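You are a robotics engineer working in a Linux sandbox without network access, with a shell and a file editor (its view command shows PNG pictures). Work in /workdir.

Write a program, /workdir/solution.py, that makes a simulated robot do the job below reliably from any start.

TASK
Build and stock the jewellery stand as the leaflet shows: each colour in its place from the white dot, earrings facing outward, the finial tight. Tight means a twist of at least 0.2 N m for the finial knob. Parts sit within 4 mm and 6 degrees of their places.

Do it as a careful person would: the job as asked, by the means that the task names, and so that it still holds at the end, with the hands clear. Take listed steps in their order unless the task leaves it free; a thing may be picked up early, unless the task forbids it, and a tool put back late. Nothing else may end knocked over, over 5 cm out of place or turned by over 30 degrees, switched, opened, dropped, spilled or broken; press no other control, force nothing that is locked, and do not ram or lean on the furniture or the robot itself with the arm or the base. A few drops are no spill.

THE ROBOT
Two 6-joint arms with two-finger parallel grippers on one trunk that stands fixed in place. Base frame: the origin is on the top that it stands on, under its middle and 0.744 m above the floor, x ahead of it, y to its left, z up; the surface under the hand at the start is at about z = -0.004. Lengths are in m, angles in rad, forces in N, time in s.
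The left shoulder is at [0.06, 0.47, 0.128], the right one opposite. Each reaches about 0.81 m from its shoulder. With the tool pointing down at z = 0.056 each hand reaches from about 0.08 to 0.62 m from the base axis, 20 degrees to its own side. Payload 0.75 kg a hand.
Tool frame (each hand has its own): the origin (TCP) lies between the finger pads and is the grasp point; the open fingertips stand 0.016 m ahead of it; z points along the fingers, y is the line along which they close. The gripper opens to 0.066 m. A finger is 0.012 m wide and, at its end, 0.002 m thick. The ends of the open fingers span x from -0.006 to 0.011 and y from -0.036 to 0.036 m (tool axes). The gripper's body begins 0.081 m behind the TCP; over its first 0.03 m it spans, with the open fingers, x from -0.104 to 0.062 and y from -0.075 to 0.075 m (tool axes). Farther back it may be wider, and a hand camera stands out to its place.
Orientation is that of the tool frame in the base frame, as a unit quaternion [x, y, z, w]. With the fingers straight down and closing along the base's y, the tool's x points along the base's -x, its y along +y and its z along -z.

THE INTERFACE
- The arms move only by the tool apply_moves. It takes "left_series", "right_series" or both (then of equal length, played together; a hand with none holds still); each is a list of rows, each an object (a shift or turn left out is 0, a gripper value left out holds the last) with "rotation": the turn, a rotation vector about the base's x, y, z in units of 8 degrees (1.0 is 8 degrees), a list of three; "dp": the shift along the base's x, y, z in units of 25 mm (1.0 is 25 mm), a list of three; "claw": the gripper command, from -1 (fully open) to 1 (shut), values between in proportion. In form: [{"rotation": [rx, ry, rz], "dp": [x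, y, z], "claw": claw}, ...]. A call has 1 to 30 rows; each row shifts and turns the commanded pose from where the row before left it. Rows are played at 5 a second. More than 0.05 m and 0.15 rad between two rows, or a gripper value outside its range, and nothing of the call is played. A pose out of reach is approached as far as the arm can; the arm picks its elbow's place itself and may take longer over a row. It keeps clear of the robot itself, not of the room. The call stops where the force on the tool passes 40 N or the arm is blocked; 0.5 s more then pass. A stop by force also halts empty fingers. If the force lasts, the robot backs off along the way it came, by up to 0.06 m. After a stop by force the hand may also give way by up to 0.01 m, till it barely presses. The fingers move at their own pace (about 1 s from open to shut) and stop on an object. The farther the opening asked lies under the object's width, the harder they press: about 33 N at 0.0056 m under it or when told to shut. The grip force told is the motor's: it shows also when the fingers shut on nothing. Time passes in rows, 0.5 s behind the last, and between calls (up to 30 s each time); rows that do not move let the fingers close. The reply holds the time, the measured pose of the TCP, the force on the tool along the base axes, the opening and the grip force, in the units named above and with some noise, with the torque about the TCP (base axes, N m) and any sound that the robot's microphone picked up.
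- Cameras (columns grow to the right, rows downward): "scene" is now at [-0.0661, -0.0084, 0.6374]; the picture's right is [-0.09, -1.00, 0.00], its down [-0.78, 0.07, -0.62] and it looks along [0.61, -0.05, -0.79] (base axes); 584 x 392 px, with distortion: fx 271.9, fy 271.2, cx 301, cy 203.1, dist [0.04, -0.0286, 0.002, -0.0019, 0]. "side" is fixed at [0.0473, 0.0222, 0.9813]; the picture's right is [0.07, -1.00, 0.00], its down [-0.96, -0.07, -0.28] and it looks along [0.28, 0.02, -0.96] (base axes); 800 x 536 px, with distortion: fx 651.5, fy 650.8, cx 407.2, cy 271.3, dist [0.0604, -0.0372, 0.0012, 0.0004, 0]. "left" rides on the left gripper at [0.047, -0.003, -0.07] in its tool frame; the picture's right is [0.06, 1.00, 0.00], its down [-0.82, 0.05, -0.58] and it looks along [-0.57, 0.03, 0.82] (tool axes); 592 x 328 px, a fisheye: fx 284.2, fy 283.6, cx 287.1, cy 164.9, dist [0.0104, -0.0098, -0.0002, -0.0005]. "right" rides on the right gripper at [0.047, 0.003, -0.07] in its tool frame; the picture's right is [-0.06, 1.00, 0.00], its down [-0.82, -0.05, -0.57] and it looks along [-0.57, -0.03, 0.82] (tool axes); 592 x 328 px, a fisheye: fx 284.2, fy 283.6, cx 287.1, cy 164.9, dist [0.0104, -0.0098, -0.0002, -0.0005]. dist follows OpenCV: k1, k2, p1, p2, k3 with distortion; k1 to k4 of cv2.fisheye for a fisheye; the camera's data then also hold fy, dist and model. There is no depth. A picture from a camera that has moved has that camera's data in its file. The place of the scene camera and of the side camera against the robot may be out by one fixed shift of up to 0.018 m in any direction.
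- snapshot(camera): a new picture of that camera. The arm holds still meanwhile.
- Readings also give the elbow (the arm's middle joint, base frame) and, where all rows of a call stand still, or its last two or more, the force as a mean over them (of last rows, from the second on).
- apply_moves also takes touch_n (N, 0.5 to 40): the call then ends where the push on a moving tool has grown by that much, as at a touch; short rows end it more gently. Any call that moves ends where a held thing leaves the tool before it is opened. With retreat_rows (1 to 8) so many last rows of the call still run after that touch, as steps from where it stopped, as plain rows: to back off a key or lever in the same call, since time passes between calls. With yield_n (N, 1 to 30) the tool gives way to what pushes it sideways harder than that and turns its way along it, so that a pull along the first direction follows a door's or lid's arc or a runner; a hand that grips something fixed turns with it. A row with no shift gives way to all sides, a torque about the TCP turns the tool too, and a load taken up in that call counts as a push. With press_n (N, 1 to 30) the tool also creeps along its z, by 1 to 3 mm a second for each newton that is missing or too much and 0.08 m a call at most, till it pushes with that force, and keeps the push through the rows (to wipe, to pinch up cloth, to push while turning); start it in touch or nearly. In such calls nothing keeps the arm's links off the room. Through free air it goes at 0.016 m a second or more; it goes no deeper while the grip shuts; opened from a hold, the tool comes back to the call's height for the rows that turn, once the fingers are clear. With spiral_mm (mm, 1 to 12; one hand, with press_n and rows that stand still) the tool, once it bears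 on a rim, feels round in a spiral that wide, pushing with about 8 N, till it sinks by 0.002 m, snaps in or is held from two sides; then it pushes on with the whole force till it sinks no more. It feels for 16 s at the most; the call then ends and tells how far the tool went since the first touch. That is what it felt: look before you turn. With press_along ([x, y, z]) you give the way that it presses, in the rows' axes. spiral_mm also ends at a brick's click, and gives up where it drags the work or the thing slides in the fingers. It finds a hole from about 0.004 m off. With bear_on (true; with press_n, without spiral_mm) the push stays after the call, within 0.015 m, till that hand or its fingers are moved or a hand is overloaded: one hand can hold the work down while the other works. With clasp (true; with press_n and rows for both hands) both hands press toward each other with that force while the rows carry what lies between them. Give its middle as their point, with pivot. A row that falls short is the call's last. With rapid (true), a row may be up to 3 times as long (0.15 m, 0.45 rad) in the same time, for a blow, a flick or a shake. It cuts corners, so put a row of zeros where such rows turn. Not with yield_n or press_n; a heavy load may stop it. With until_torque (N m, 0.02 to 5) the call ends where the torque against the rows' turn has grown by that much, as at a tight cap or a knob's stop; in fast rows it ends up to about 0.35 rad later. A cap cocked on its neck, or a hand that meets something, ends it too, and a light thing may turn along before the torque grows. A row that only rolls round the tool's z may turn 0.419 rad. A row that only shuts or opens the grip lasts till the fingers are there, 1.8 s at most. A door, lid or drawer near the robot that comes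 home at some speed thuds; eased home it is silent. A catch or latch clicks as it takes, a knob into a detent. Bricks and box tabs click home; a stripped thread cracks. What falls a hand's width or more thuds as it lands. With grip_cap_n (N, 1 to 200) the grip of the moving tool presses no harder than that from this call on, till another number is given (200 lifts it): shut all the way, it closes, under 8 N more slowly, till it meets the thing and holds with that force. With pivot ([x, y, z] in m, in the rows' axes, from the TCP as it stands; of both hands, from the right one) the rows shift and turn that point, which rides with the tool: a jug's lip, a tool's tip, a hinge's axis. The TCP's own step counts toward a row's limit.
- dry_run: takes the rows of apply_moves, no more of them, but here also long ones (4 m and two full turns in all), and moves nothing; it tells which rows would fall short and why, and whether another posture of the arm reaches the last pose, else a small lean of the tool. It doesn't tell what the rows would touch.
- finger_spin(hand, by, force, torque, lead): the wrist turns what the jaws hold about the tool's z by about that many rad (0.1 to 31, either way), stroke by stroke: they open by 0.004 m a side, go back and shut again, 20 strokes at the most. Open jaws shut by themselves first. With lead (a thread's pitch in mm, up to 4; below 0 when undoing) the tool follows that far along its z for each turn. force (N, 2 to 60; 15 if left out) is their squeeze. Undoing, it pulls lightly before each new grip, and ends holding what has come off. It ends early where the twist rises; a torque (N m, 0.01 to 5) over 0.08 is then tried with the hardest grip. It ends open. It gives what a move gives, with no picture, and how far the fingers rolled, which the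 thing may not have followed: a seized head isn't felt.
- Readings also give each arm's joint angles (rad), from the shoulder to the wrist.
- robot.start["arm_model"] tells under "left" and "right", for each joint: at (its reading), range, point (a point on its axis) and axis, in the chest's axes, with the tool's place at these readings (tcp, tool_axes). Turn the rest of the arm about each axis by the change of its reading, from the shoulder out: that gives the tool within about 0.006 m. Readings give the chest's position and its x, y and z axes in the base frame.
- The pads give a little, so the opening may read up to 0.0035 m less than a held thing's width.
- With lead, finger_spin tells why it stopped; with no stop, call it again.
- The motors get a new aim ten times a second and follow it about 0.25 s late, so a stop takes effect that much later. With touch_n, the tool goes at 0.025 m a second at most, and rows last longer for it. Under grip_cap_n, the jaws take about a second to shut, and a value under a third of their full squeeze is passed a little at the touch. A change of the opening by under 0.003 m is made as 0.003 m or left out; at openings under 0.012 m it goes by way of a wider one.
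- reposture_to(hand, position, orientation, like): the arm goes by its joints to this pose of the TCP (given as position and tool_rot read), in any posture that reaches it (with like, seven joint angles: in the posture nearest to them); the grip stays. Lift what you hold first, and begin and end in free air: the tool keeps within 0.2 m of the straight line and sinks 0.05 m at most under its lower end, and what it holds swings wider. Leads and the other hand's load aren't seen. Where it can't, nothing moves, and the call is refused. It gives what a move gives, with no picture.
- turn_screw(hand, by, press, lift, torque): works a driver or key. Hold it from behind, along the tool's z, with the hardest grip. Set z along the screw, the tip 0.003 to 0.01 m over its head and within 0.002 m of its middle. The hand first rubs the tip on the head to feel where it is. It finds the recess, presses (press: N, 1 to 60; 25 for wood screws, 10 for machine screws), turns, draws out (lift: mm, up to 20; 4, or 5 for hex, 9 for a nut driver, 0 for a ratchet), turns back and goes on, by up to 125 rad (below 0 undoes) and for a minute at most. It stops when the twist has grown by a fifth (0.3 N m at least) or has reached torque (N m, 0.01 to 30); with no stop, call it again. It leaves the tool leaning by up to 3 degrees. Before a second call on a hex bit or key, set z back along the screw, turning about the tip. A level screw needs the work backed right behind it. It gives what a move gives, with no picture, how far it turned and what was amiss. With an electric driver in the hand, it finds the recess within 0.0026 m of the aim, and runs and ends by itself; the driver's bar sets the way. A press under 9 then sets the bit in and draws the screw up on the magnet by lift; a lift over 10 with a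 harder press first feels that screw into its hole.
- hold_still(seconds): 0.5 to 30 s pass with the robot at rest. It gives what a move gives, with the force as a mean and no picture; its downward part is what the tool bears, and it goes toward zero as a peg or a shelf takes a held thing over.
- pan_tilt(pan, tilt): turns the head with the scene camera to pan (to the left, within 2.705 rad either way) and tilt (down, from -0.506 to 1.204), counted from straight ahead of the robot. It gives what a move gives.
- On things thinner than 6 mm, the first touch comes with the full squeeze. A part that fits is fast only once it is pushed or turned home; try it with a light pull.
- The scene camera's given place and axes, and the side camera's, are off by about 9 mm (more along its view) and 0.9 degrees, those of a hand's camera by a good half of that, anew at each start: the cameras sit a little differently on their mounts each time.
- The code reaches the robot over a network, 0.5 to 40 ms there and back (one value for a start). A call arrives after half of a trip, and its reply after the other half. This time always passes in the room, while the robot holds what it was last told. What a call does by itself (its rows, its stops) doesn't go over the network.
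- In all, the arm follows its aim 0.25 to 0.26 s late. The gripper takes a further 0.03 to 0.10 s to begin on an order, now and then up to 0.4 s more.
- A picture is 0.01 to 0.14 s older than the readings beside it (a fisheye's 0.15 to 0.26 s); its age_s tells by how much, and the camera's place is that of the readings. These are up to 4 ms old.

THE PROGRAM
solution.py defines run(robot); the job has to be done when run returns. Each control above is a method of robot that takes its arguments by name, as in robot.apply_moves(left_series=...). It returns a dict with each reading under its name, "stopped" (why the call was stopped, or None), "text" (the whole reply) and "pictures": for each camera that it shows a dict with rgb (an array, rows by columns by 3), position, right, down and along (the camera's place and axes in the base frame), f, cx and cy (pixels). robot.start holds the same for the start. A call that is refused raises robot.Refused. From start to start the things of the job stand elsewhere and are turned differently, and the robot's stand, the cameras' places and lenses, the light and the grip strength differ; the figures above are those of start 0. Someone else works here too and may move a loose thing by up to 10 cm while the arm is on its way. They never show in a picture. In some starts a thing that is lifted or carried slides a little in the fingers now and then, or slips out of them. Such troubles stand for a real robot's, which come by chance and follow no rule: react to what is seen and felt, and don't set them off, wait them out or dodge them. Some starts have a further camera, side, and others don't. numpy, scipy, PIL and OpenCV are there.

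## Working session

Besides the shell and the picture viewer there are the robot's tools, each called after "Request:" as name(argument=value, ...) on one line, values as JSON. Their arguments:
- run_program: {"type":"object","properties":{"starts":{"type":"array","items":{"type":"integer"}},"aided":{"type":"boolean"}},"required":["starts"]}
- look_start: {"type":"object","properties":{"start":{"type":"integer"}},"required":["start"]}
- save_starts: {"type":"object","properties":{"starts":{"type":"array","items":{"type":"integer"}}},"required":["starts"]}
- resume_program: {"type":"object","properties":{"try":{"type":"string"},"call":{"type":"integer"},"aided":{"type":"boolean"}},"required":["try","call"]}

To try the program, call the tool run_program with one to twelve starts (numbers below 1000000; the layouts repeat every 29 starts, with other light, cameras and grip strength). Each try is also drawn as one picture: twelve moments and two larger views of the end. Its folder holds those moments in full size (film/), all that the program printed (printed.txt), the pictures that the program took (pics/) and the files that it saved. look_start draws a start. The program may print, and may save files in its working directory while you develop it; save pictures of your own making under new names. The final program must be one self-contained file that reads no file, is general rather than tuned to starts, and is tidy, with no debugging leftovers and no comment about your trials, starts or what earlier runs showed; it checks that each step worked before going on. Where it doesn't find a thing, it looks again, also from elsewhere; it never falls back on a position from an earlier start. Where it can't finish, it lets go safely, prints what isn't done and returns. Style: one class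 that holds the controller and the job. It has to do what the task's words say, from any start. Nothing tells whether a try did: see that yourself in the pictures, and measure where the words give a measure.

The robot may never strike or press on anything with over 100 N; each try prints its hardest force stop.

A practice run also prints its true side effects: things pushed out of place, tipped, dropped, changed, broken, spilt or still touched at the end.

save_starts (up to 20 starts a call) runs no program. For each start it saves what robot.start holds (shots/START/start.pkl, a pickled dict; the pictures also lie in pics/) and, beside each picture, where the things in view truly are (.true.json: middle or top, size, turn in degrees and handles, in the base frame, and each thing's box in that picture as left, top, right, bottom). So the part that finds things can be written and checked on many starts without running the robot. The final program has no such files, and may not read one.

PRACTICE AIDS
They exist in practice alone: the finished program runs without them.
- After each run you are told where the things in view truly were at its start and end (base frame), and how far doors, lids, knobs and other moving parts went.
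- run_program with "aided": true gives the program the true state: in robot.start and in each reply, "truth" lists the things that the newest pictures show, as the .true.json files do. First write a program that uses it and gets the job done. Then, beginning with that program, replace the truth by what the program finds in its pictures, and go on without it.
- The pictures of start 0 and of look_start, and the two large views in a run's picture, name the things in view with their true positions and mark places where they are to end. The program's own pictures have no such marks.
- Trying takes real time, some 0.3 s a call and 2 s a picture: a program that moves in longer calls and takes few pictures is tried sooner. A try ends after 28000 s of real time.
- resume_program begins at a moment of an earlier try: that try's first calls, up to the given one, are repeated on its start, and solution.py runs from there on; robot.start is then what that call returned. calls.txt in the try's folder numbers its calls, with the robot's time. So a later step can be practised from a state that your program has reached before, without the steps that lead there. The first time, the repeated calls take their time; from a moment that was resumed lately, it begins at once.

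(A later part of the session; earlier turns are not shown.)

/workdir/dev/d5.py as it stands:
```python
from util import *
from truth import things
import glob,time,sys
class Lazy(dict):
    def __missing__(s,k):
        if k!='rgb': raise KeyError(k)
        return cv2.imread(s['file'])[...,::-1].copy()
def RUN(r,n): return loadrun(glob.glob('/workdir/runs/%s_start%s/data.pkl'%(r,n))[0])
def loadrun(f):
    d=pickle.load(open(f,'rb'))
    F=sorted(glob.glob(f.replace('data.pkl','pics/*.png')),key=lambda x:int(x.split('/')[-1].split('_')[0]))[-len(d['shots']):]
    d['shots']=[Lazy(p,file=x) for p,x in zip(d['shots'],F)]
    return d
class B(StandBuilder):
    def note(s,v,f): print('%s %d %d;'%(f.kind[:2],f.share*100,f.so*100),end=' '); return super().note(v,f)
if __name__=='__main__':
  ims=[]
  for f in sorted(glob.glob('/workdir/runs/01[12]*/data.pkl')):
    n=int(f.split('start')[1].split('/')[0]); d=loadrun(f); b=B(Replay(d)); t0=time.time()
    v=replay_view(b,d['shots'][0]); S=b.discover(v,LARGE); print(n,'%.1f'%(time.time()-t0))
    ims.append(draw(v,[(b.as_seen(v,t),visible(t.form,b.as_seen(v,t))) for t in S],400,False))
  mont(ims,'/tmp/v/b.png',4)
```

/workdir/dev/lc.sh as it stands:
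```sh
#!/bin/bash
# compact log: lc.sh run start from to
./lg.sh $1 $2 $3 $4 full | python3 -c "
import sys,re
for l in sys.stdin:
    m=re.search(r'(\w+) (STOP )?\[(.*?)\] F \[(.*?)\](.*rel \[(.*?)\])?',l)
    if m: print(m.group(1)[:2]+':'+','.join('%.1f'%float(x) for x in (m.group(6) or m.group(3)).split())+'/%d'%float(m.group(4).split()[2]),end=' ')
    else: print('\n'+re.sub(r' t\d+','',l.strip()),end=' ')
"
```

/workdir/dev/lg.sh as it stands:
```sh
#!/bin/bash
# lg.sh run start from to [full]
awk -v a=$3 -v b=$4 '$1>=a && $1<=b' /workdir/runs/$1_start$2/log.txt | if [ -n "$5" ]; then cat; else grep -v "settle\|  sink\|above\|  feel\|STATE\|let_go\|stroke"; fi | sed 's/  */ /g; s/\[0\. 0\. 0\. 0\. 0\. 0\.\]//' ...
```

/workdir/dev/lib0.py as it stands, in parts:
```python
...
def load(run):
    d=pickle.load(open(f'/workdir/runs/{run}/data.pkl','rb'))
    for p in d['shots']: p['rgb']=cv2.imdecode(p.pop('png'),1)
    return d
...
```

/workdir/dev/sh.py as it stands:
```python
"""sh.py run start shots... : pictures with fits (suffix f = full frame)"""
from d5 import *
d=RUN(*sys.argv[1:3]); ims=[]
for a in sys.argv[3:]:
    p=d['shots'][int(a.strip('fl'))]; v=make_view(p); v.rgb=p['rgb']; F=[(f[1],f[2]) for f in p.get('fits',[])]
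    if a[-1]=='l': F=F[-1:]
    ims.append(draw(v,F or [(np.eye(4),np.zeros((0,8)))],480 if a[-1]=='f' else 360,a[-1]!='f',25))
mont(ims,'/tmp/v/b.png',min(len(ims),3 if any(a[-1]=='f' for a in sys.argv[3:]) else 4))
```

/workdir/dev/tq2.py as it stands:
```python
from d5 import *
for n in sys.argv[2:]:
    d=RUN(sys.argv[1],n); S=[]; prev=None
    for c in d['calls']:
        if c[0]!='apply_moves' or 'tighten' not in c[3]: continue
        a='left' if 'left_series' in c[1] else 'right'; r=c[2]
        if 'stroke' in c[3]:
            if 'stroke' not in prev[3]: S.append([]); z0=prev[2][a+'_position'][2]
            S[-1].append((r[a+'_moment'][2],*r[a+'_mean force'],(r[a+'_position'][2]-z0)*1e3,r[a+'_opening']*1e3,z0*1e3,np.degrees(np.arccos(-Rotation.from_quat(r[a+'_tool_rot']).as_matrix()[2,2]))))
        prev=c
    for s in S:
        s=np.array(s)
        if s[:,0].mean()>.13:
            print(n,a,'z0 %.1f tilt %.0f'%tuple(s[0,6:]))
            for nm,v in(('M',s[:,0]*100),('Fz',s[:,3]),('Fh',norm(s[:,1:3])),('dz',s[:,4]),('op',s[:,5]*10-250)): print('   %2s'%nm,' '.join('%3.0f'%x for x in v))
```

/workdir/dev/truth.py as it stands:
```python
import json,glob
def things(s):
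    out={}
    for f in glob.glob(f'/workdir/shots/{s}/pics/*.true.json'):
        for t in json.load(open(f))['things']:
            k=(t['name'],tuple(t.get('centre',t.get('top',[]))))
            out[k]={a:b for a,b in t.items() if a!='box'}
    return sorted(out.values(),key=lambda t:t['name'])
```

Request:
run_program(starts=[129,1021,111,1011,1004,1005,1009,1013,1014,1044,1036,1012], aided=true)

```text
start 129: the program ran to its end; ended at 2241 s after 980 calls; force stops 0; side effects: none; picture: runs/045_start129/film.png
truly, at the start (base frame, m): jewellery stand base middle [0.32, 0.023, 0.003], turned -169.0 degrees; stand post middle [0.54, -0.298, 0.084], turned -133.0 degrees; ring tier middle [0.415, 0.312, 0.019], turned 1.0 degrees; header sign middle [0.462, 0.021, 0.003], turned -70.0 degrees; ring cone middle [0.432, -0.38, 0.014], turned -20.0 degrees; resin ring middle [0.146, -0.297, -0.005], turned -165.0 degrees; ring cone middle [0.243, -0.126, 0.014], turned -40.0 degrees; resin ring middle [0.313, -0.31, -0.005], turned 115.0 degrees; ring cone middle [0.366, -0.371, 0.014], turned -66.0 degrees; resin ring middle [0.378, -0.107, -0.005], turned 9.0 degrees; ring cone middle [0.45, -0.111, 0.014], turned 164.0 degrees; resin ring middle [0.629, -0.317, -0.005], turned 10.0 degrees; drop earring card middle [0.241, 0.273, 0.023], turned -78.0 degrees; drop earring card middle [0.212, 0.198, 0.023], turned -78.0 degrees; drop earring card middle [0.183, 0.329, 0.023], turned -78.0 degrees; drop earring card middle [0.255, 0.207, 0.023], turned -78.0 degrees
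truly, at the end (base frame, m): jewellery stand base middle [0.321, 0.022, 0.003], turned -170.0 degrees; stand post middle [0.321, 0.022, 0.09], turned 10.0 degrees; ring tier middle [0.321, 0.022, 0.121], turned -168.0 degrees; header sign middle [0.462, 0.021, 0.003], turned -70.0 degrees; ring cone middle [0.299, -0.012, 0.117], turned 59.0 degrees; resin ring middle [0.146, -0.297, -0.005], turned -165.0 degrees; ring cone middle [0.344, 0.056, 0.117], turned -59.0 degrees; resin ring middle [0.313, -0.31, -0.005], turned 115.0 degrees; ring cone middle [0.287, 0.044, 0.117], turned 42.0 degrees; resin ring middle [0.378, -0.107, -0.005], turned 9.0 degrees; ring cone middle [0.356, -0.001, 0.117], turned -160.0 degrees; resin ring middle [0.629, -0.317, -0.005], turned 10.0 degrees; drop earring card middle [0.344, 0.086, 0.028], turned 161.0 degrees; drop earring card middle [0.277, 0.074, 0.028], turned -140.0 degrees; drop earring card middle [0.254, 0.009, 0.028], turned -80.0 degrees; drop earring card middle [0.298, -0.042, 0.028], turned -20.0 degrees
yellow ring: it cannot be found; yellow ring: it cannot be found; yellow ring: it cannot be found; yellow ring: it cannot be found; yellow ring: it cannot be found; yellow ring: it cannot be found; yellow ring: it cannot be found; yellow ring: it cannot be found; yellow ring: it cannot be found; yellow ring: it cannot be found; Stopped at: yellow ring (it cannot be found). Not done: yellow ring, red ring, teal ring, white ring, sign, finial, tightening the finial.
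fitted 12 cpu 304

start 1021: the program ran to its end; ended at 2182 s after 1159 calls; force stops 0; side effects: none; picture: runs/045_start1021/film.png
truly, at the start (base frame, m): jewellery stand base middle [0.246, -0.054, 0.011], turned -180.0 degrees; stand post middle [0.446, -0.145, 0.093], turned 140.0 degrees; ring tier middle [0.397, 0.115, 0.028], turned -100.0 degrees; header sign middle [0.462, -0.065, 0.011], turned -90.0 degrees; ring cone middle [0.252, -0.265, 0.022], turned 126.0 degrees; resin ring middle [0.251, -0.438, 0.003], turned 150.0 degrees; ring cone middle [0.222, -0.309, 0.022], turned -1.0 degrees; resin ring middle [0.352, -0.211, 0.003], turned -117.0 degrees; ring cone middle [0.182, -0.214, 0.022], turned -133.0 degrees; resin ring middle [0.384, -0.12, 0.003], turned 61.0 degrees; ring cone middle [0.497, -0.367, 0.022], turned 140.0 degrees; resin ring middle [0.095, -0.203, 0.003], turned -89.0 degrees; drop earring card middle [0.299, 0.165, 0.031], turned -95.0 degrees; drop earring card middle [0.249, 0.101, 0.031], turned -95.0 degrees; drop earring card middle [0.26, 0.235, 0.031], turned -95.0 degrees; drop earring card middle [0.294, 0.097, 0.031], turned -95.0 degrees
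truly, at the end (base frame, m): jewellery stand base middle [0.246, -0.055, 0.011], turned 175.0 degrees; stand post middle [0.246, -0.054, 0.098], turned -7.0 degrees; ring tier middle [0.246, -0.054, 0.13], turned -100.0 degrees; header sign middle [0.246, -0.054, 0.171], turned 171.0 degrees; ring cone middle [0.28, -0.031, 0.126], turned 34.0 degrees; resin ring middle [0.213, -0.078, 0.122], turned -35.0 degrees; ring cone middle [0.269, -0.088, 0.126], turned -100.0 degrees; resin ring middle [0.269, -0.089, 0.122], turned -136.0 degrees; ring cone middle [0.222, -0.021, 0.126], turned -41.0 degrees; resin ring middle [0.279, -0.032, 0.122], turned -54.0 degrees; ring cone middle [0.212, -0.078, 0.126], turned 67.0 degrees; resin ring middle [0.223, -0.022, 0.122], turned 74.0 degrees; drop earring card middle [0.207, -0.111, 0.036], turned -35.0 degrees; drop earring card middle [0.275, -0.116, 0.036], turned 25.0 degrees; drop earring card middle [0.315, -0.061, 0.036], turned 85.0 degrees; drop earring card middle [0.285, 0.002, 0.036], turned 145.0 degrees
fitted 18 cpu 150

start 111: the program ran to its end; ended at 1950 s after 1073 calls; force stops 0; side effects: none; picture: runs/045_start111/film.png
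truly, at the start (base frame, m): jewellery stand base middle [0.331, -0.072, 0.009], turned -95.0 degrees; stand post middle [0.448, -0.267, 0.094], turned 14.0 degrees; ring tier middle [0.391, 0.126, 0.026], turned 123.0 degrees; header sign middle [0.479, -0.157, 0.009], turned 79.0 degrees; ring cone middle [0.487, -0.343, 0.006], turned 79.0 degrees; resin ring middle [0.183, -0.179, 0.001], turned -25.0 degrees; ring cone middle [0.302, -0.275, 0.021], turned -141.0 degrees; resin ring middle [0.265, -0.485, 0.001], turned 106.0 degrees; ring cone middle [0.296, -0.203, 0.021], turned 151.0 degrees; resin ring middle [0.222, -0.257, 0.001], turned 80.0 degrees; ring cone middle [0.378, -0.444, 0.021], turned -126.0 degrees; resin ring middle [0.236, -0.433, 0.001], turned -65.0 degrees; drop earring card middle [0.261, 0.202, 0.03], turned -84.0 degrees; drop earring card middle [0.222, 0.127, 0.03], turned -84.0 degrees; drop earring card middle [0.207, 0.266, 0.03], turned -84.0 degrees; drop earring card middle [0.268, 0.132, 0.03], turned -84.0 degrees
truly, at the end (base frame, m): jewellery stand base middle [0.33, -0.074, 0.009], turned -98.0 degrees; stand post middle [0.33, -0.074, 0.099], turned -9.0 degrees; ring tier middle [0.329, -0.074, 0.132], turned 170.0 degrees; header sign middle [0.329, -0.074, 0.175], turned 80.0 degrees; ring cone middle [0.353, -0.109, 0.128], turned -126.0 degrees; resin ring middle [0.352, -0.11, 0.124], turned -177.0 degrees; ring cone middle [0.305, -0.04, 0.128], turned -7.0 degrees; resin ring middle [0.364, -0.051, 0.124], turned -47.0 degrees; ring cone middle [0.294, -0.099, 0.128], turned -98.0 degrees; resin ring middle [0.306, -0.041, 0.124], turned -111.0 degrees; ring cone middle [0.364, -0.05, 0.128],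 turned -16.0 degrees; resin ring middle [0.294, -0.099, 0.124], turned 14.0 degrees; drop earring card middle [0.386, -0.117, 0.035], turned 52.0 degrees; drop earring card middle [0.395, -0.047, 0.035], turned 112.0 degrees; drop earring card middle [0.339, -0.003, 0.035], turned 172.0 degrees; drop earring card middle [0.274, -0.031, 0.035], turned -128.0 degrees
yellow ring: it is not where it was seen; yellow ring: it cannot be found; fitted 18 cpu 108

start 1011: the program ran to its end; ended at 2125 s after 1298 calls; force stops 0; side effects: none; picture: runs/045_start1011/film.png
truly, at the start (base frame, m): jewellery stand base middle [0.302, -0.01, 0.003], turned -95.0 degrees; stand post middle [0.024, -0.25, 0.085], turned -76.0 degrees; ring tier middle [0.426, 0.227, 0.02], turned -92.0 degrees; header sign middle [0.441, 0.016, 0.003], turned -112.0 degrees; ring cone middle [0.207, -0.22, 0.014], turned -158.0 degrees; resin ring middle [0.208, -0.324, -0.005], turned 2.0 degrees; ring cone middle [0.343, -0.439, 0.014], turned -165.0 degrees; resin ring middle [0.473, -0.347, -0.005], turned -56.0 degrees; ring cone middle [0.162, -0.254, 0.014], turned -88.0 degrees; resin ring middle [0.291, -0.136, -0.005], turned 60.0 degrees; ring cone middle [0.167, -0.086, 0.014], turned -111.0 degrees; resin ring middle [0.268, -0.188, -0.005], turned 127.0 degrees; drop earring card middle [0.288, 0.205, 0.023], turned -102.0 degrees; drop earring card middle [0.231, 0.148, 0.023], turned -102.0 degrees; drop earring card middle [0.258, 0.281, 0.023], turned -102.0 degrees; drop earring card middle [0.275, 0.139, 0.023], turned -102.0 degrees
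truly, at the end (base frame, m): jewellery stand base middle [0.302, -0.01, 0.003], turned -97.0 degrees; stand post middle [0.302, -0.01, 0.091], turned 81.0 degrees; ring tier middle [0.302, -0.01, 0.122], turned -100.0 degrees; header sign middle [0.302, -0.01, 0.164], turned -100.0 degrees; ring cone middle [0.278, 0.025, 0.119], turned 107.0 degrees; resin ring middle [0.279, 0.025, 0.115], turned -62.0 degrees; ring cone middle [0.326, -0.043, 0.119], turned 102.0 degrees; resin ring middle [0.269, -0.032, 0.115], turned 16.0 degrees; ring cone middle [0.268, -0.033, 0.119], turned -86.0 degrees; resin ring middle [0.326, -0.043, 0.115], turned 50.0 degrees; ring cone middle [0.336, 0.014, 0.119], turned 179.0 degrees; resin ring middle [0.335, 0.014, 0.115], turned 11.0 degrees; drop earring card middle [0.247, 0.032, 0.028], turned -127.0 degrees; drop earring card middle [0.238, -0.037, 0.028], turned -67.0 degrees; drop earring card middle [0.294, -0.078, 0.028], turned -7.0 degrees; drop earring card middle [0.358, -0.051, 0.028], turned 53.0 degrees
fitted 18 cpu 97

start 1004: the program ran to its end; ended at 1726 s after 968 calls; force stops 0; side effects: none; picture: runs/045_start1004/film.png
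truly, at the start (base frame, m): jewellery stand base middle [0.366, 0.047, 0.011], turned -93.0 degrees; stand post middle [0.545, -0.22, 0.097], turned 100.0 degrees; ring tier middle [0.464, 0.264, 0.029], turned -75.0 degrees; header sign middle [0.501, 0.088, 0.011], turned -105.0 degrees; ring cone middle [0.217, -0.213, 0.023], turned 164.0 degrees; resin ring middle [0.356, -0.334, 0.003], turned 170.0 degrees; ring cone middle [0.419, -0.353, 0.023], turned -147.0 degrees; resin ring middle [0.152, -0.156, 0.003], turned 137.0 degrees; ring cone middle [0.306, -0.267, 0.023], turned -62.0 degrees; resin ring middle [0.331, -0.421, 0.003], turned 123.0 degrees; ring cone middle [0.417, -0.308, 0.023], turned -175.0 degrees; resin ring middle [0.22, 0.099, 0.003], turned -63.0 degrees; drop earring card middle [0.281, 0.318, 0.033], turned -105.0 degrees; drop earring card middle [0.218, 0.261, 0.033], turned -105.0 degrees; drop earring card middle [0.253, 0.398, 0.033], turned -105.0 degrees; drop earring card middle [0.263, 0.249, 0.033], turned -105.0 degrees
truly, at the end (base frame, m): jewellery stand base middle [0.366, 0.047, 0.011], turned -94.0 degrees; stand post middle [0.366, 0.047, 0.103], turned 174.0 degrees; ring tier middle [0.366, 0.047, 0.136], turned -95.0 degrees; header sign middle [0.366, 0.047, 0.18], turned -96.0 degrees; ring cone middle [0.399, 0.075, 0.132], turned 145.0 degrees; resin ring middle [0.337, 0.08, 0.128], turned 69.0 degrees; ring cone middle [0.338, 0.08, 0.132], turned 149.0 degrees; resin ring middle [0.332, 0.018, 0.128], turned -85.0 degrees; ring cone middle [0.394, 0.014, 0.132], turned -132.0 degrees; resin ring middle [0.394, 0.013, 0.128], turned -28.0 degrees; ring cone middle [0.333, 0.019, 0.132], turned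 121.0 degrees; resin ring middle [0.4, 0.074, 0.128], turned -44.0 degrees; drop earring card middle [0.306, 0.087, 0.038], turned -124.0 degrees; drop earring card middle [0.303, 0.015, 0.038], turned -63.0 degrees; drop earring card middle [0.361, -0.026, 0.038], turned -4.0 degrees; drop earring card middle [0.426, 0.008, 0.038], turned 56.0 degrees
fitted 18 cpu 85

start 1005: the program ran to its end; ended at 1818 s after 1025 calls; force stops 0; side effects: none; picture: runs/045_start1005/film.png
truly, at the start (base frame, m): jewellery stand base middle [0.33, 0.099, 0.011], turned -101.0 degrees; stand post middle [0.166, -0.288, 0.092], turned -175.0 degrees; ring tier middle [0.46, 0.329, 0.027], turned -88.0 degrees; header sign middle [0.468, 0.024, 0.011], turned -103.0 degrees; ring cone middle [0.354, -0.041, 0.022], turned -1.0 degrees; resin ring middle [0.206, -0.083, 0.003], turned -104.0 degrees; ring cone middle [0.264, -0.028, 0.022], turned 17.0 degrees; resin ring middle [0.121, 0.042, 0.003], turned 152.0 degrees; ring cone middle [0.301, -0.284, 0.008], turned 170.0 degrees; resin ring middle [0.071, -0.081, 0.003], turned 60.0 degrees; ring cone middle [0.332, -0.295, 0.022], turned -164.0 degrees; resin ring middle [0.487, -0.272, 0.003], turned 114.0 degrees; drop earring card middle [0.312, 0.379, 0.031], turned -78.0 degrees; drop earring card middle [0.281, 0.304, 0.031], turned -78.0 degrees; drop earring card middle [0.254, 0.435, 0.031], turned -78.0 degrees; drop earring card middle [0.325, 0.314, 0.031], turned -78.0 degrees
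truly, at the end (base frame, m): jewellery stand base middle [0.331, 0.1, 0.011], turned -103.0 degrees; stand post middle [0.331, 0.1, 0.097], turned 165.0 degrees; ring tier middle [0.331, 0.1, 0.128], turned -16.0 degrees; header sign middle [0.331, 0.1, 0.169], turned -106.0 degrees; ring cone middle [0.312, 0.135, 0.125], turned -17.0 degrees; resin ring middle [0.311, 0.136, 0.121], turned 135.0 degrees; ring cone middle [0.351, 0.064, 0.125], turned 138.0 degrees; resin ring middle [0.296, 0.079, 0.121], turned -179.0 degrees; ring cone middle [0.367, 0.119, 0.125], turned -119.0 degrees; resin ring middle [0.35, 0.065, 0.121], turned -69.0 degrees; ring cone middle [0.296, 0.08, 0.125], turned 129.0 degrees; resin ring middle [0.366, 0.119, 0.121], turned -114.0 degrees; drop earring card middle [0.282, 0.147, 0.036], turned -133.0 degrees; drop earring card middle [0.266, 0.08, 0.036], turned -73.0 degrees; drop earring card middle [0.316, 0.033, 0.036], turned -13.0 degrees; drop earring card middle [0.38, 0.053, 0.036], turned 47.0 degrees
fitted 18 cpu 92

start 1009: the program ran to its end; ended at 2234 s after 1192 calls; force stops 0; side effects: none; picture: runs/045_start1009/film.png
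truly, at the start (base frame, m): jewellery stand base middle [0.274, 0.057, 0.005], turned -157.0 degrees; stand post middle [0.061, -0.171, 0.087], turned 63.0 degrees; ring tier middle [0.4, 0.334, 0.022], turned 90.0 degrees; header sign middle [0.436, 0.109, 0.005], turned -80.0 degrees; ring cone middle [0.425, -0.314, 0.016], turned 166.0 degrees; resin ring middle [0.316, -0.268, -0.003], turned 39.0 degrees; ring cone middle [0.305, -0.182, 0.002], turned 73.0 degrees; resin ring middle [0.231, -0.183, -0.003], turned -80.0 degrees; ring cone middle [0.164, -0.111, 0.016], turned 98.0 degrees; resin ring middle [0.131, -0.247, -0.003], turned 138.0 degrees; ring cone middle [0.212, -0.285, 0.016], turned -23.0 degrees; resin ring middle [0.289, -0.197, -0.003], turned 9.0 degrees; drop earring card middle [0.237, 0.316, 0.026], turned -81.0 degrees; drop earring card middle [0.202, 0.242, 0.026], turned -81.0 degrees; drop earring card middle [0.182, 0.377, 0.026], turned -81.0 degrees; drop earring card middle [0.247, 0.248, 0.026], turned -81.0 degrees
truly, at the end (base frame, m): jewellery stand base middle [0.274, 0.06, 0.005], turned 176.0 degrees; stand post middle [0.274, 0.06, 0.093], turned -96.0 degrees; ring tier middle [0.274, 0.06, 0.125], turned -98.0 degrees; header sign middle [0.274, 0.06, 0.167], turned -9.0 degrees; ring cone middle [0.241, 0.035, 0.121], turned -85.0 degrees; resin ring middle [0.306, 0.084, 0.118], turned 125.0 degrees; ring cone middle [0.298, 0.026, 0.121], turned -20.0 degrees; resin ring middle [0.249, 0.092, 0.118], turned 121.0 degrees; ring cone middle [0.307, 0.084, 0.121], turned 67.0 degrees; resin ring middle [0.241, 0.036, 0.118], turned -103.0 degrees; ring cone middle [0.249, 0.093, 0.121], turned 95.0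 degrees; resin ring middle [0.298, 0.026, 0.118], turned -113.0 degrees; drop earring card middle [0.312, 0.117, 0.03], turned 146.0 degrees; drop earring card middle [0.243, 0.121, 0.03], turned -154.0 degrees; drop earring card middle [0.204, 0.064, 0.03], turned -94.0 degrees; drop earring card middle [0.236, 0.002, 0.03], turned -34.0 degrees
cone: it cannot be found; cone: it cannot be found; fitted 18 cpu 142

start 1013: the program ran to its end; ended at 1758 s after 978 calls; force stops 0; side effects: none; picture: runs/045_start1013/film.png
truly, at the start (base frame, m): jewellery stand base middle [0.329, 0.156, 0.009], turned -84.0 degrees; stand post middle [0.64, -0.024, 0.096], turned -90.0 degrees; ring tier middle [0.4, 0.378, 0.027], turned -71.0 degrees; header sign middle [0.484, 0.193, 0.009], turned -104.0 degrees; ring cone middle [0.311, 0.025, 0.021], turned 82.0 degrees; resin ring middle [0.303, -0.208, 0.001], turned -130.0 degrees; ring cone middle [0.514, -0.005, 0.021], turned -122.0 degrees; resin ring middle [0.192, 0.075, 0.001], turned -16.0 degrees; ring cone middle [0.443, -0.237, 0.021], turned -47.0 degrees; resin ring middle [0.314, -0.137, 0.001], turned -177.0 degrees; ring cone middle [0.11, -0.188, 0.006], turned 133.0 degrees; resin ring middle [0.167, -0.168, 0.001], turned 95.0 degrees; drop earring card middle [0.285, 0.416, 0.031], turned -82.0 degrees; drop earring card middle [0.247, 0.339, 0.031], turned -82.0 degrees; drop earring card middle [0.227, 0.481, 0.031], turned -82.0 degrees; drop earring card middle [0.294, 0.345, 0.031], turned -82.0 degrees
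truly, at the end (base frame, m): jewellery stand base middle [0.33, 0.155, 0.009], turned -85.0 degrees; stand post middle [0.33, 0.155, 0.102], turned 3.0 degrees; ring tier middle [0.33, 0.155, 0.135], turned 2.0 degrees; header sign middle [0.33, 0.155, 0.179], turned 92.0 degrees; ring cone middle [0.36, 0.187, 0.131], turned -106.0 degrees; resin ring middle [0.298, 0.184, 0.127], turned 121.0 degrees; ring cone middle [0.298, 0.185, 0.131], turned -30.0 degrees; resin ring middle [0.299, 0.123, 0.127], turned 108.0 degrees; ring cone middle [0.3, 0.123, 0.131], turned -107.0 degrees; resin ring middle [0.363, 0.124, 0.127], turned -159.0 degrees; ring cone middle [0.362, 0.125, 0.131], turned -36.0 degrees; resin ring middle [0.36, 0.186, 0.127], turned 68.0 degrees; drop earring card middle [0.264, 0.186, 0.035], turned -115.0 degrees; drop earring card middle [0.271, 0.114, 0.035], turned -54.0 degrees; drop earring card middle [0.337, 0.081, 0.035], turned 5.0 degrees; drop earring card middle [0.394, 0.125, 0.035], turned 65.0 degrees
fitted 18 cpu 85

start 1014: the program ran to its end; ended at 2429 s after 1272 calls; force stops 0; side effects: none; picture: runs/045_start1014/film.png
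truly, at the start (base frame, m): jewellery stand base middle [0.184, 0.036, 0.011], turned 84.0 degrees; stand post middle [0.505, -0.133, 0.097], turned 25.0 degrees; ring tier middle [0.386, 0.32, 0.029], turned -124.0 degrees; header sign middle [0.524, -0.017, 0.011], turned -85.0 degrees; ring cone middle [0.306, -0.254, 0.023], turned -38.0 degrees; resin ring middle [0.242, -0.307, 0.003], turned 78.0 degrees; ring cone middle [0.383, -0.003, 0.023], turned -116.0 degrees; resin ring middle [0.361, 0.108, 0.003], turned -32.0 degrees; ring cone middle [0.345, 0.146, 0.008], turned -19.0 degrees; resin ring middle [0.185, -0.18, 0.003], turned 62.0 degrees; ring cone middle [0.423, -0.353, 0.008], turned -177.0 degrees; resin ring middle [0.324, -0.109, 0.003], turned 55.0 degrees; drop earring card middle [0.244, 0.276, 0.033], turned -95.0 degrees; drop earring card middle [0.19, 0.209, 0.033], turned -95.0 degrees; drop earring card middle [0.203, 0.352, 0.033], turned -95.0 degrees; drop earring card middle [0.237, 0.205, 0.033], turned -95.0 degrees
truly, at the end (base frame, m): jewellery stand base middle [0.185, 0.035, 0.011], turned 82.0 degrees; stand post middle [0.185, 0.035, 0.103], turned 81.0 degrees; ring tier middle [0.185, 0.035, 0.137], turned -102.0 degrees; header sign middle [0.186, 0.035, 0.181], turned -100.0 degrees; ring cone middle [0.148, 0.012, 0.133], turned -2.0 degrees; resin ring middle [0.208, -0.002, 0.129], turned 59.0 degrees; ring cone middle [0.162, 0.072, 0.133], turned -117.0 degrees; resin ring middle [0.223, 0.057, 0.129], turned 25.0 degrees; ring cone middle [0.222, 0.058, 0.133], turned 133.0 degrees; resin ring middle [0.163, 0.073, 0.129], turned -22.0 degrees; ring cone middle [0.209, -0.002, 0.133], turned 41.0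 degrees; resin ring middle [0.147, 0.012, 0.129], turned 61.0 degrees; drop earring card middle [0.242, -0.009, 0.038], turned 52.0 degrees; drop earring card middle [0.252, 0.063, 0.038], turned 113.0 degrees; drop earring card middle [0.195, 0.107, 0.038], turned 172.0 degrees; drop earring card middle [0.128, 0.08, 0.038], turned -128.0 degrees
post: the fingers missed it; finial: it does not go in; cone: it slipped from the fingers; fitted 18 cpu 163

start 1044: the program ran to its end; ended at 1779 s after 989 calls; force stops 0; side effects: none; picture: runs/045_start1044/film.png
truly, at the start (base frame, m): jewellery stand base middle [0.338, 0.083, 0.009], turned -89.0 degrees; stand post middle [0.233, -0.242, 0.094], turned -75.0 degrees; ring tier middle [0.404, 0.314, 0.026], turned -77.0 degrees; header sign middle [0.481, 0.101, 0.009], turned -103.0 degrees; ring cone middle [0.363, -0.048, 0.021], turned 22.0 degrees; resin ring middle [0.485, -0.017, 0.001], turned -90.0 degrees; ring cone middle [0.206, -0.01, 0.021], turned -127.0 degrees; resin ring middle [0.191, -0.118, 0.001], turned 15.0 degrees; ring cone middle [0.526, -0.158, 0.021], turned 12.0 degrees; resin ring middle [0.443, -0.282, 0.001], turned -88.0 degrees; ring cone middle [0.445, -0.323, 0.021], turned -83.0 degrees; resin ring middle [0.303, -0.28, 0.001], turned 171.0 degrees; drop earring card middle [0.255, 0.302, 0.03], turned -101.0 degrees; drop earring card middle [0.195, 0.242, 0.03], turned -101.0 degrees; drop earring card middle [0.223, 0.38, 0.03], turned -101.0 degrees; drop earring card middle [0.241, 0.233, 0.03], turned -101.0 degrees
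truly, at the end (base frame, m): jewellery stand base middle [0.337, 0.086, 0.009], turned -96.0 degrees; stand post middle [0.337, 0.086, 0.1], turned -98.0 degrees; ring tier middle [0.337, 0.086, 0.133], turned 80.0 degrees; header sign middle [0.337, 0.086, 0.176], turned -101.0 degrees; ring cone middle [0.313, 0.122, 0.129], turned 15.0 degrees; resin ring middle [0.313, 0.122, 0.125], turned -9.0 degrees; ring cone middle [0.373, 0.111, 0.129], turned -112.0 degrees; resin ring middle [0.302, 0.062, 0.125], turned -25.0 degrees; ring cone middle [0.302, 0.062, 0.129], turned 22.0 degrees; resin ring middle [0.362, 0.052, 0.125], turned -99.0 degrees; ring cone middle [0.362, 0.051, 0.129], turned -101.0 degrees; resin ring middle [0.372, 0.112, 0.125], turned -177.0 degrees; drop earring card middle [0.28, 0.128, 0.035], turned -126.0 degrees; drop earring card middle [0.272, 0.057, 0.035], turned -66.0 degrees; drop earring card middle [0.33, 0.015, 0.035], turned -6.0 degrees; drop earring card middle [0.396, 0.045, 0.035], turned 54.0 degrees
fitted 18 cpu 89

start 1036: the program ran to its end; ended at 2001 s after 1142 calls; force stops 0; side effects: none; picture: runs/045_start1036/film.png
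truly, at the start (base frame, m): jewellery stand base middle [0.266, 0.015, 0.012], turned 92.0 degrees; stand post middle [0.303, -0.179, 0.095], turned 96.0 degrees; ring tier middle [0.423, 0.235, 0.029], turned -70.0 degrees; header sign middle [0.418, 0.115, 0.011], turned 38.0 degrees; ring cone middle [0.493, -0.335, 0.023], turned -94.0 degrees; resin ring middle [0.448, 0.043, 0.004], turned 174.0 degrees; ring cone middle [0.331, -0.28, 0.023], turned 20.0 degrees; resin ring middle [0.414, -0.41, 0.004], turned 23.0 degrees; ring cone middle [0.382, -0.121, 0.023], turned 156.0 degrees; resin ring middle [0.13, -0.301, 0.004], turned 12.0 degrees; ring cone middle [0.358, -0.219, 0.023], turned 116.0 degrees; resin ring middle [0.536, -0.209, 0.004], turned 119.0 degrees; drop earring card middle [0.285, 0.293, 0.032], turned -72.0 degrees; drop earring card middle [0.262, 0.214, 0.032], turned -72.0 degrees; drop earring card middle [0.221, 0.345, 0.032], turned -72.0 degrees; drop earring card middle [0.306, 0.227, 0.032], turned -72.0 degrees
truly, at the end (base frame, m): jewellery stand base middle [0.266, 0.014, 0.012], turned 92.0 degrees; stand post middle [0.266, 0.014, 0.1], turned 180.0 degrees; ring tier middle [0.266, 0.014, 0.132], turned 179.0 degrees; header sign middle [0.266, 0.014, 0.174], turned -91.0 degrees; ring cone middle [0.237, 0.044, 0.129], turned -35.0 degrees; resin ring middle [0.296, -0.014, 0.125], turned 160.0 degrees; ring cone middle [0.296, 0.044, 0.129], turned -100.0 degrees; resin ring middle [0.297, 0.044, 0.125], turned -108.0 degrees; ring cone middle [0.237, -0.015, 0.129], turned 64.0 degrees; resin ring middle [0.237, 0.043, 0.125], turned -71.0 degrees; ring cone middle [0.296, -0.015, 0.129], turned 55.0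 degrees; resin ring middle [0.237, -0.014, 0.125], turned 77.0 degrees; drop earring card middle [0.327, -0.018, 0.037], turned 62.0 degrees; drop earring card middle [0.326, 0.051, 0.037], turned 121.0 degrees; drop earring card middle [0.264, 0.085, 0.037], turned -179.0 degrees; drop earring card middle [0.205, 0.048, 0.037], turned -118.0 degrees
cone: it is not where it was seen; cone: it cannot be found; finial: it does not go in; fitted 18 cpu 113

start 1012: the program ran to its end; ended at 1938 s after 1020 calls; force stops 0; side effects: none; picture: runs/045_start1012/film.png
truly, at the start (base frame, m): jewellery stand base middle [0.236, 0.038, 0.004], turned 171.0 degrees; stand post middle [0.206, -0.246, 0.085], turned 29.0 degrees; ring tier middle [0.466, 0.291, 0.02], turned -112.0 degrees; header sign middle [0.408, 0.136, 0.004], turned 81.0 degrees; ring cone middle [0.266, -0.112, 0.015], turned -98.0 degrees; resin ring middle [0.234, -0.157, -0.004], turned -42.0 degrees; ring cone middle [0.35, -0.366, 0.015], turned -11.0 degrees; resin ring middle [0.586, -0.139, -0.004], turned 12.0 degrees; ring cone middle [0.484, -0.282, 0.015], turned -176.0 degrees; resin ring middle [0.491, -0.104, -0.004], turned 121.0 degrees; ring cone middle [0.334, -0.175, 0.015], turned -18.0 degrees; resin ring middle [0.288, -0.281, -0.004], turned 78.0 degrees; drop earring card middle [0.312, 0.283, 0.024], turned -87.0 degrees; drop earring card middle [0.27, 0.214, 0.024], turned -87.0 degrees; drop earring card middle [0.264, 0.349, 0.024], turned -87.0 degrees; drop earring card middle [0.315, 0.216, 0.024], turned -87.0 degrees
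truly, at the end (base frame, m): jewellery stand base middle [0.234, 0.049, 0.004], turned 137.0 degrees; stand post middle [0.234, 0.049, 0.091], turned -135.0 degrees; ring tier middle [0.234, 0.049, 0.122], turned -48.0 degrees; header sign middle [0.234, 0.049, 0.164], turned 132.0 degrees; ring cone middle [0.276, 0.047, 0.119], turned 110.0 degrees; resin ring middle [0.276, 0.047, 0.115], turned 158.0 degrees; ring cone middle [0.237, 0.09, 0.119], turned -35.0 degrees; resin ring middle [0.237, 0.091, 0.115], turned 41.0 degrees; ring cone middle [0.232, 0.008, 0.119], turned 112.0 degrees; resin ring middle [0.195, 0.051, 0.115], turned 19.0 degrees; ring cone middle [0.194, 0.051, 0.119], turned 145.0 degrees; resin ring middle [0.232, 0.008, 0.115], turned 38.0 degrees; drop earring card middle [0.3, 0.069, 0.029], turned 107.0 degrees; drop earring card middle [0.25, 0.116, 0.029], turned 167.0 degrees; drop earring card middle [0.184, 0.096, 0.029], turned -133.0 degrees; drop earring card middle [0.168, 0.029, 0.029], turned -73.0 degrees
tier: it slipped from the fingers; finial: it is not where it was seen; finial: it cannot be found; fitted 18 cpu 135
```

```bash
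cd /workdir/dev; python3 tq2.py 045 1012 1009 1044 | cut -c1-150;  python3 tq2.py 041 130 128 | cut -c1-150; for s in 1014 1036 1009 1012; do echo == $s; grep "TROUBLE\|TEXT\|FORGET\|FALLEN\|RUMMAGE\|NUDGE" ../runs/045_start$s/log.txt | cut -c1-130; done
```

```text
1012 left z0 202.2 tilt 2
    M  32  39  39
   Fz   9  10   4
   Fh   5   4   1
   dz   0  -0   0
   op -11 -11 -11
1009 left z0 205.3 tilt 1
    M  12  19  26  17  31  31  38  40
   Fz  10  -0  14  -0   1   4   1   4
   Fh   2   8   5   7   2   0   6   6
   dz  -0   0  -0  -0  -0  -0  -0  -1
   op  -9  -9  -9  -9  -9  -9  -9  -9
1044 left z0 217.0 tilt 1
    M  22  28  40  37  30
   Fz   9   2   3   6   3
   Fh   6   5   5   2   5
   dz  -0  -0  -0   0  -0
   op   1   1   1   3   1
130 left z0 218.4 tilt 10
    M   4   7   6   3  13  25  32  35  38  43
   Fz   6   6   6   6   8  -0  10  -0   1   3
   Fh   8   8   8   8   7   7   3   7   6   6
   dz   0   0   0   0   0   1   0   0   0   0
   op   0   0   0   0   0   0   2   2   2   0
128 left z0 206.8 tilt 1
    M   4   6   6   3  12  26  35  37  31  29
   Fz   9   0  -0  -0   0   3   8  11   4   4
   Fh   3   5   6   4   7   1   3   4   1   1
   dz  -0  -0  -0  -0  -0  -0  -1  -1  -1  -1
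   op -10 -10 -10 -10 -10 -10 -10 -10 -10 -10
== 1014
354 t684 TROUBLE post the fingers missed it
751 t1377 TROUBLE finial it does not go in
810 t1509 FORGET cone None [0.15 0.01 0.13]
831 t1554 RUMMAGE cone [0.15 0.01 0.13]
846 t1606 FALLEN cone [0.16 0.   0.12] tilt 14
861 t1642 TEXT ['stopped in row 5 (left hand): the held thing left the tool; the commanded pose is now the measured one']
861 t1642 FORGET cone None [0.16 0.01 0.15]
861 t1642 TROUBLE cone it slipped from the fingers
861 t1642 RUMMAGE cone [0.16 0.01 0.15]
878 t1707 FALLEN cone [0.15 0.01 0.11] tilt 1
== 1036
473 t867 TROUBLE cone it is not where it was seen
479 t876 FORGET cone None [ 0.38 -0.12  0.02]
479 t876 TROUBLE cone it cannot be found
740 t1314 TROUBLE finial it does not go in
== 1009
467 t965 TROUBLE cone it cannot be found
473 t980 FORGET cone None [ 0.31 -0.18  0.  ]
473 t980 TROUBLE cone it cannot be found
== 1012
338 t636 TEXT ['stopped in row 9 (left hand): the held thing left the tool; the commanded pose is now the measured one']
338 t636 FORGET tier None [0.46 0.29 0.05]
338 t636 TROUBLE tier it slipped from the fingers
338 t636 RUMMAGE tier [0.46 0.29 0.01]
351 t696 FALLEN tier [ 0.49  0.31 -0.  ] tilt 0
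659 t1261 TROUBLE finial it is not where it was seen
665 t1274 FORGET finial None [ 0.33 -0.1   0.01]
665 t1274 TROUBLE finial it cannot be found
```

```bash
cd /workdir/dev; cat > tq4.py <<'E'
from d5 import *
for f in sorted(sum([glob.glob('/workdir/runs/%s*/data.pkl'%r) for r in sys.argv[1:]],[])):
    d=pickle.load(open(f,'rb')); out=[]; y0=None; prev=None; M=[]
    for c in d['calls']:
        if 'tighten' not in c[3]: continue
        if c[0]=='snapshot':
            t=[t for t in d['shots'][c[2]]['truth'] or [] if 'base' in t['name']]
            if t:
                y0=t[0]['yaw'] if y0 is None else y0; y=(y0-t[0]['yaw']+180)%360-180
                if y!=prev and y: out.append('(%d)'%y)
                prev=y
        elif 'stroke' in c[3]: m=c[2][('left' if 'left_series' in c[1] else 'right')+'_moment'][2]; out.append('%d'%round(100*m)); M.append(m)
        elif 'let_go' in c[3] and out[-1]!='|': out.append('|')
    if M: print(f.split('/')[3][9:],len(M),'med %.2f'%np.median(M),' '.join(out[-20:]))
E
python3 tq4.py 039 041 045
```

```text
117 126 med 0.05 | 3 5 7 6 6 6 3 6 5 8 | 16 25 29 41 34 (1) 28 |
118 137 med 0.04 8 4 6 0 9 0 | 15 16 28 (10) 18 (11) 33 (12) 32 (13) 32 | (14)
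119 163 med 0.07 3 8 9 | 5 8 5 7 8 8 | 14 17 22 31 36 | 35 36 |
120 140 med 0.05 4 2 7 6 3 5 | 6 7 5 20 28 25 38 43 25 (9) 38 (15) |
121 179 med 0.04 6 4 5 6 5 4 0 3 5 | 1 2 0 6 11 27 34 38 44 |
125 137 med 0.05 5 8 10 4 2 2 3 10 2 7 | 12 23 27 37 41 46 32 (7) |
126 173 med 0.04 2 1 7 | 4 5 5 1 5 2 2 7 22 29 29 | 38 (2) 40 |
136 156 med 0.05 27 (1) 20 16 26 | 20 26 22 24 34 19 | 21 32 21 23 (2) 28 |
30 126 med 0.05 8 5 5 5 4 6 7 4 2 6 | 14 24 42 44 (3) 31 (6) 45 |
122 186 med 0.04 6 16 19 25 37 17 | 16 (1) 31 15 17 28 23 15 23 | 14 29 |
123 124 med 0.06 9 9 | 3 1 4 2 3 5 6 12 23 31 37 | 25 36 40 (4) |
124 160 med 0.04 6 -2 8 7 7 4 6 | 3 5 9 26 34 (1) 39 24 19 35 27 |
127 137 med 0.04 6 5 2 4 3 2 7 5 4 | 3 11 19 27 (2) 37 44 37 (7) |
128 160 med 0.04 6 4 4 3 4 1 | 4 6 6 3 12 26 35 37 31 (4) 29 (11) |
130 130 med 0.06 3 5 2 7 6 6 | 4 7 6 3 13 25 32 35 (7) 38 (14) 43 |
131 155 med 0.05 30 27 15 26 | 18 27 27 16 24 19 21 | 14 25 30 (1) 21 28 |
132 140 med 0.06 25 27 21 18 24 27 23 26 | 29 29 19 25 30 18 24 | 23 31 |
147 135 med 0.05 8 3 | 4 4 5 8 5 6 3 6 8 8 | 27 28 33 32 32 |
1004 129 med 0.05 3 7 6 | 6 5 2 4 8 17 | 29 29 15 27 36 22 18 29 |
1005 182 med 0.05 7 1 7 7 7 | 10 6 10 14 21 27 27 31 37 33 (2) 25 35 |
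1009 168 med 0.04 5 2 7 4 | 12 19 26 (9) 17 (13) 31 (19) 31 (23) 38 (25) 40 (27) |
1011 206 med 0.07 | 18 26 22 15 25 21 13 | 22 22 27 25 15 19 | 21 24 30 |
1012 135 med 0.04 3 4 7 8 21 17 (15) 27 (18) 26 (23) 22 (29) | (30) 32 39 39 (34) |
1013 160 med 0.04 4 5 4 -2 5 0 4 4 | 5 2 0 3 8 23 35 28 40 41 |
1014 178 med 0.06 6 1 3 3 2 1 9 9 | 7 8 15 30 30 (1) 26 44 39 (2) |
1021 189 med 0.04 31 23 14 21 31 (2) 13 | 22 22 18 16 31 20 (3) 18 24 27 (5) |
1036 130 med 0.05 | 5 4 6 4 3 7 | 4 7 6 3 7 23 | 28 32 38 32 |
1044 135 med 0.04 4 5 4 3 7 6 3 6 8 16 | (4) 22 28 40 37 (5) 30 (7) |
111 142 med 0.05 6 5 10 | 7 5 5 3 4 3 9 9 28 38 36 (2) | 35 (3) |
```

```bash
cd /workdir/dev; ./lc.sh 045 1014 700 770 | grep -v "see card\|see cone\|see ring\|see base" | cut -c1-420 | head -40; echo ....; ./lg.sh 045 1014 790 862 full | grep "cone\|fingers\|PICK" | cut -c1-110 | tail -32
```

```text
701 INSERT 0.0048 
702 see finial 0.63/0.74 len210 sur0.4 MOVED [-4. 0. -1.3 -0. 9.2 0. ] #190 
702 see tier 0.62 len227 sur0.3 [-0. 0.2 -0. -0. 0. 0. ] #190 
702 see sign 0.89 len337 sur0.8 [-0.1 -0.3 -0.1 -0.1 0. 0.1] #190 
702 see post 0.48 len33 sur0.8 BAD  #190 
705 see tier 0.74 len229 sur0.3 [-0.1 0.1 -0. -0. 0. -0. ] #191 
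705 see sign 0.95 len341 sur0.4 [ 0. 0.1 0. -0. -0. -0. ] #191 
705 see post 0.00 len0 sur0.0 BAD  #191 
713 see finial 0.80/0.78 len217 sur1.1 [-0.2 0. -0.1 0. 0.3 -0. ] #193 
713 see tier 0.73 len220 sur0.2 [-0. 0.1 0. -0. -0. -0. ] #193 
713 see sign 0.94 len348 sur0.8 [-0. -0.1 0.2 -0. -0. -0. ] #193 
713 see post 0.00 len0 sur0.0 BAD  #193 
724 see finial 0.80/0.78 len217 sur0.8 [-0.1 0.1 -0.1 0. 0. -0.1] #195 
724 see tier 0.68 len220 sur0.3 [-0.1 0.1 -0. 0. 0. -0. ] #195 
724 see sign 0.95 len331 sur0.2 [ 0.1 0. -0. 0. -0. -0. ] #195 
724 see post 0.00 len0 sur0.0 BAD  #195 
733 see finial 0.77/0.79 len216 sur1.5 [-0.1 -0. -0. -0. 0.1 0. ] #197 
733 see tier 0.74 len204 sur0.2 [-0.1 0. -0. 0. 0. -0. ] #197 
733 see sign 0.95 len329 sur0.7 [ 0.2 -0.2 0. 0. -0. -0.2] #197 
733 see post 0.00 len0 sur0.0 BAD  #197 
742 see finial 0.82/0.82 len211 sur0.6 [-0. 0. -0.1 -0. 0.1 -0. ] #199 
742 see tier 0.74 len216 sur0.3 [ 0.1 0.1 -0. 0. 0. -0. ] #199 
742 see sign 0.94 len338 sur0.6 [ 0.2 0.1 -0.1 0. -0. -0.1] #199 
742 see post 0.00 len0 sur0.0 BAD  #199 
751 TROUBLE finial it does not go in 
751 STATE finial 
754 see tier 0.78 len286 sur1.6 [ 0.6 -0.1 -0.3 0. 0. 0.1] #201 
754 see sign 0.00 len0 sur0.0 BAD  #201 
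754 see post 0.63 len87 sur0.5 [-0.3 -0.2 0. -0. 0. 0. ] #201 
754 HANDOVER 
757 see finial 0.73/0.70 len210 sur0.8 [-0. -0. -0.1 -0. 0. 0. ] #202 
760 see finial 0.55/0.64 len204 sur0.8 MOVED [ 4.1 -0.3 1.2 -0.2 -4.5 -0.1] #203 
760 ear -0.38 
760 ear -0.39 
762 see finial 0.66/0.69 len160 sur0.9 [ 1.3 0.5 0.9 1. -2.1 0.1] #204 
764 INSERT 0.0048 
765 see finial 0.73/0.78 len214 sur0.9 [-2. -0.6 0.3 -0.6 -1. -0.1] #205 
765 see tier 0.72 len224 sur0.4 [-0.2 0. -0.1 0. 0. 0. ] #205 
765 see sign 0.79 len272 sur0.9 [ 0.1 0.5 -0.1 0.1 0.1 0.2] #205 
....
802 t1497 see cone 0.68 len125 sur1.2 [-0.5 -0.9 -0.6 0.2 0. 0. ] #216
804 t1500 see cone 0.35 len178 sur1.2 BAD  #217
806 t1504 see cone 0.62 len129 sur0.6 [-0. -1. -0.1 -0. 0. -1.3] #218
806 t1504 see cone 0.49 len87 sur0.6 BAD  #218
806 t1504 see cone 0.34 len223 sur0.5 BAD  #218
806 t1504 see cone 0.66 len212 sur0.9 [-0.1 0.4 0.2 -0. 0.1 0.2] #218
808 t1507 see cone 0.31 len179 sur1.1 BAD  #219
810 t1509 see cone 0.27 len137 sur0.7 BAD  #220
810 t1509 FORGET cone None [0.15 0.01 0.13]
817 t1524 see cone 0.78 len181 sur0.8 [-0.2 0.5 0.2 -0. -0.1 0. ] #223
824 t1539 see cone 0.00 len0 sur0.0 BAD  #226
824 t1539 see cone 0.00 len0 sur0.0 BAD  #226
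824 t1539 see cone 0.61 len85 sur0.4 [-0. 0.3 0.1 0. 0. 0.4] #226
831 t1554 see cone 0.64 len178 sur0.7 [-0.1 -0.7 0.2 -0.1 -0. -0.1] #229
831 t1554 STATE cone
831 t1554 RUMMAGE cone [0.15 0.01 0.13]
846 t1606 FALLEN cone [0.16 0. 0.12] tilt 14
846 t1606 see cone 0.48 len69 sur0.6 [ 0.5 -0.3 0.1 0.3 0.2 0. ] #235
846 t1606 see cone 0.59 len121 sur0.7 [ 0.2 0.2 0.1 -0.3 -0.9 0. ] #235
846 t1606 see cone 0.39 len169 sur1.1 BAD  #235
848 t1612 see cone 0.39 len173 sur0.9 BAD  #236
850 t1618 see cone 0.50 len112 sur1.5 [ 0.8 -0.4 -0.6 0.2 0.3 0.1] #237
850 t1618 PICK cone None left tilt -30 w15 h29
853 t1632 see cone 0.36/0.42 len197 sur1.6 [-1.3 -0.1 -0. -0. 0.4 0. ] #238
855 t1634 see cone 0.38/0.40 len217 sur1.7 [-0.7 -0.3 -0.2 -0.4 0.3 -0. ] #239
859 t1639 see cone 0.26 len241 sur0.5 BAD  #240
860 t1640 fingers 6.6 33.5
861 t1642 FORGET cone None [0.16 0.01 0.15]
861 t1642 TROUBLE cone it slipped from the fingers
861 t1642 STATE cone
861 t1642 RUMMAGE cone [0.16 0.01 0.15]
```

```bash
cd /workdir/dev; python3 sh.py 045 1014 217 219 220 236 216 223 229 237
```

```text
(no output)
```

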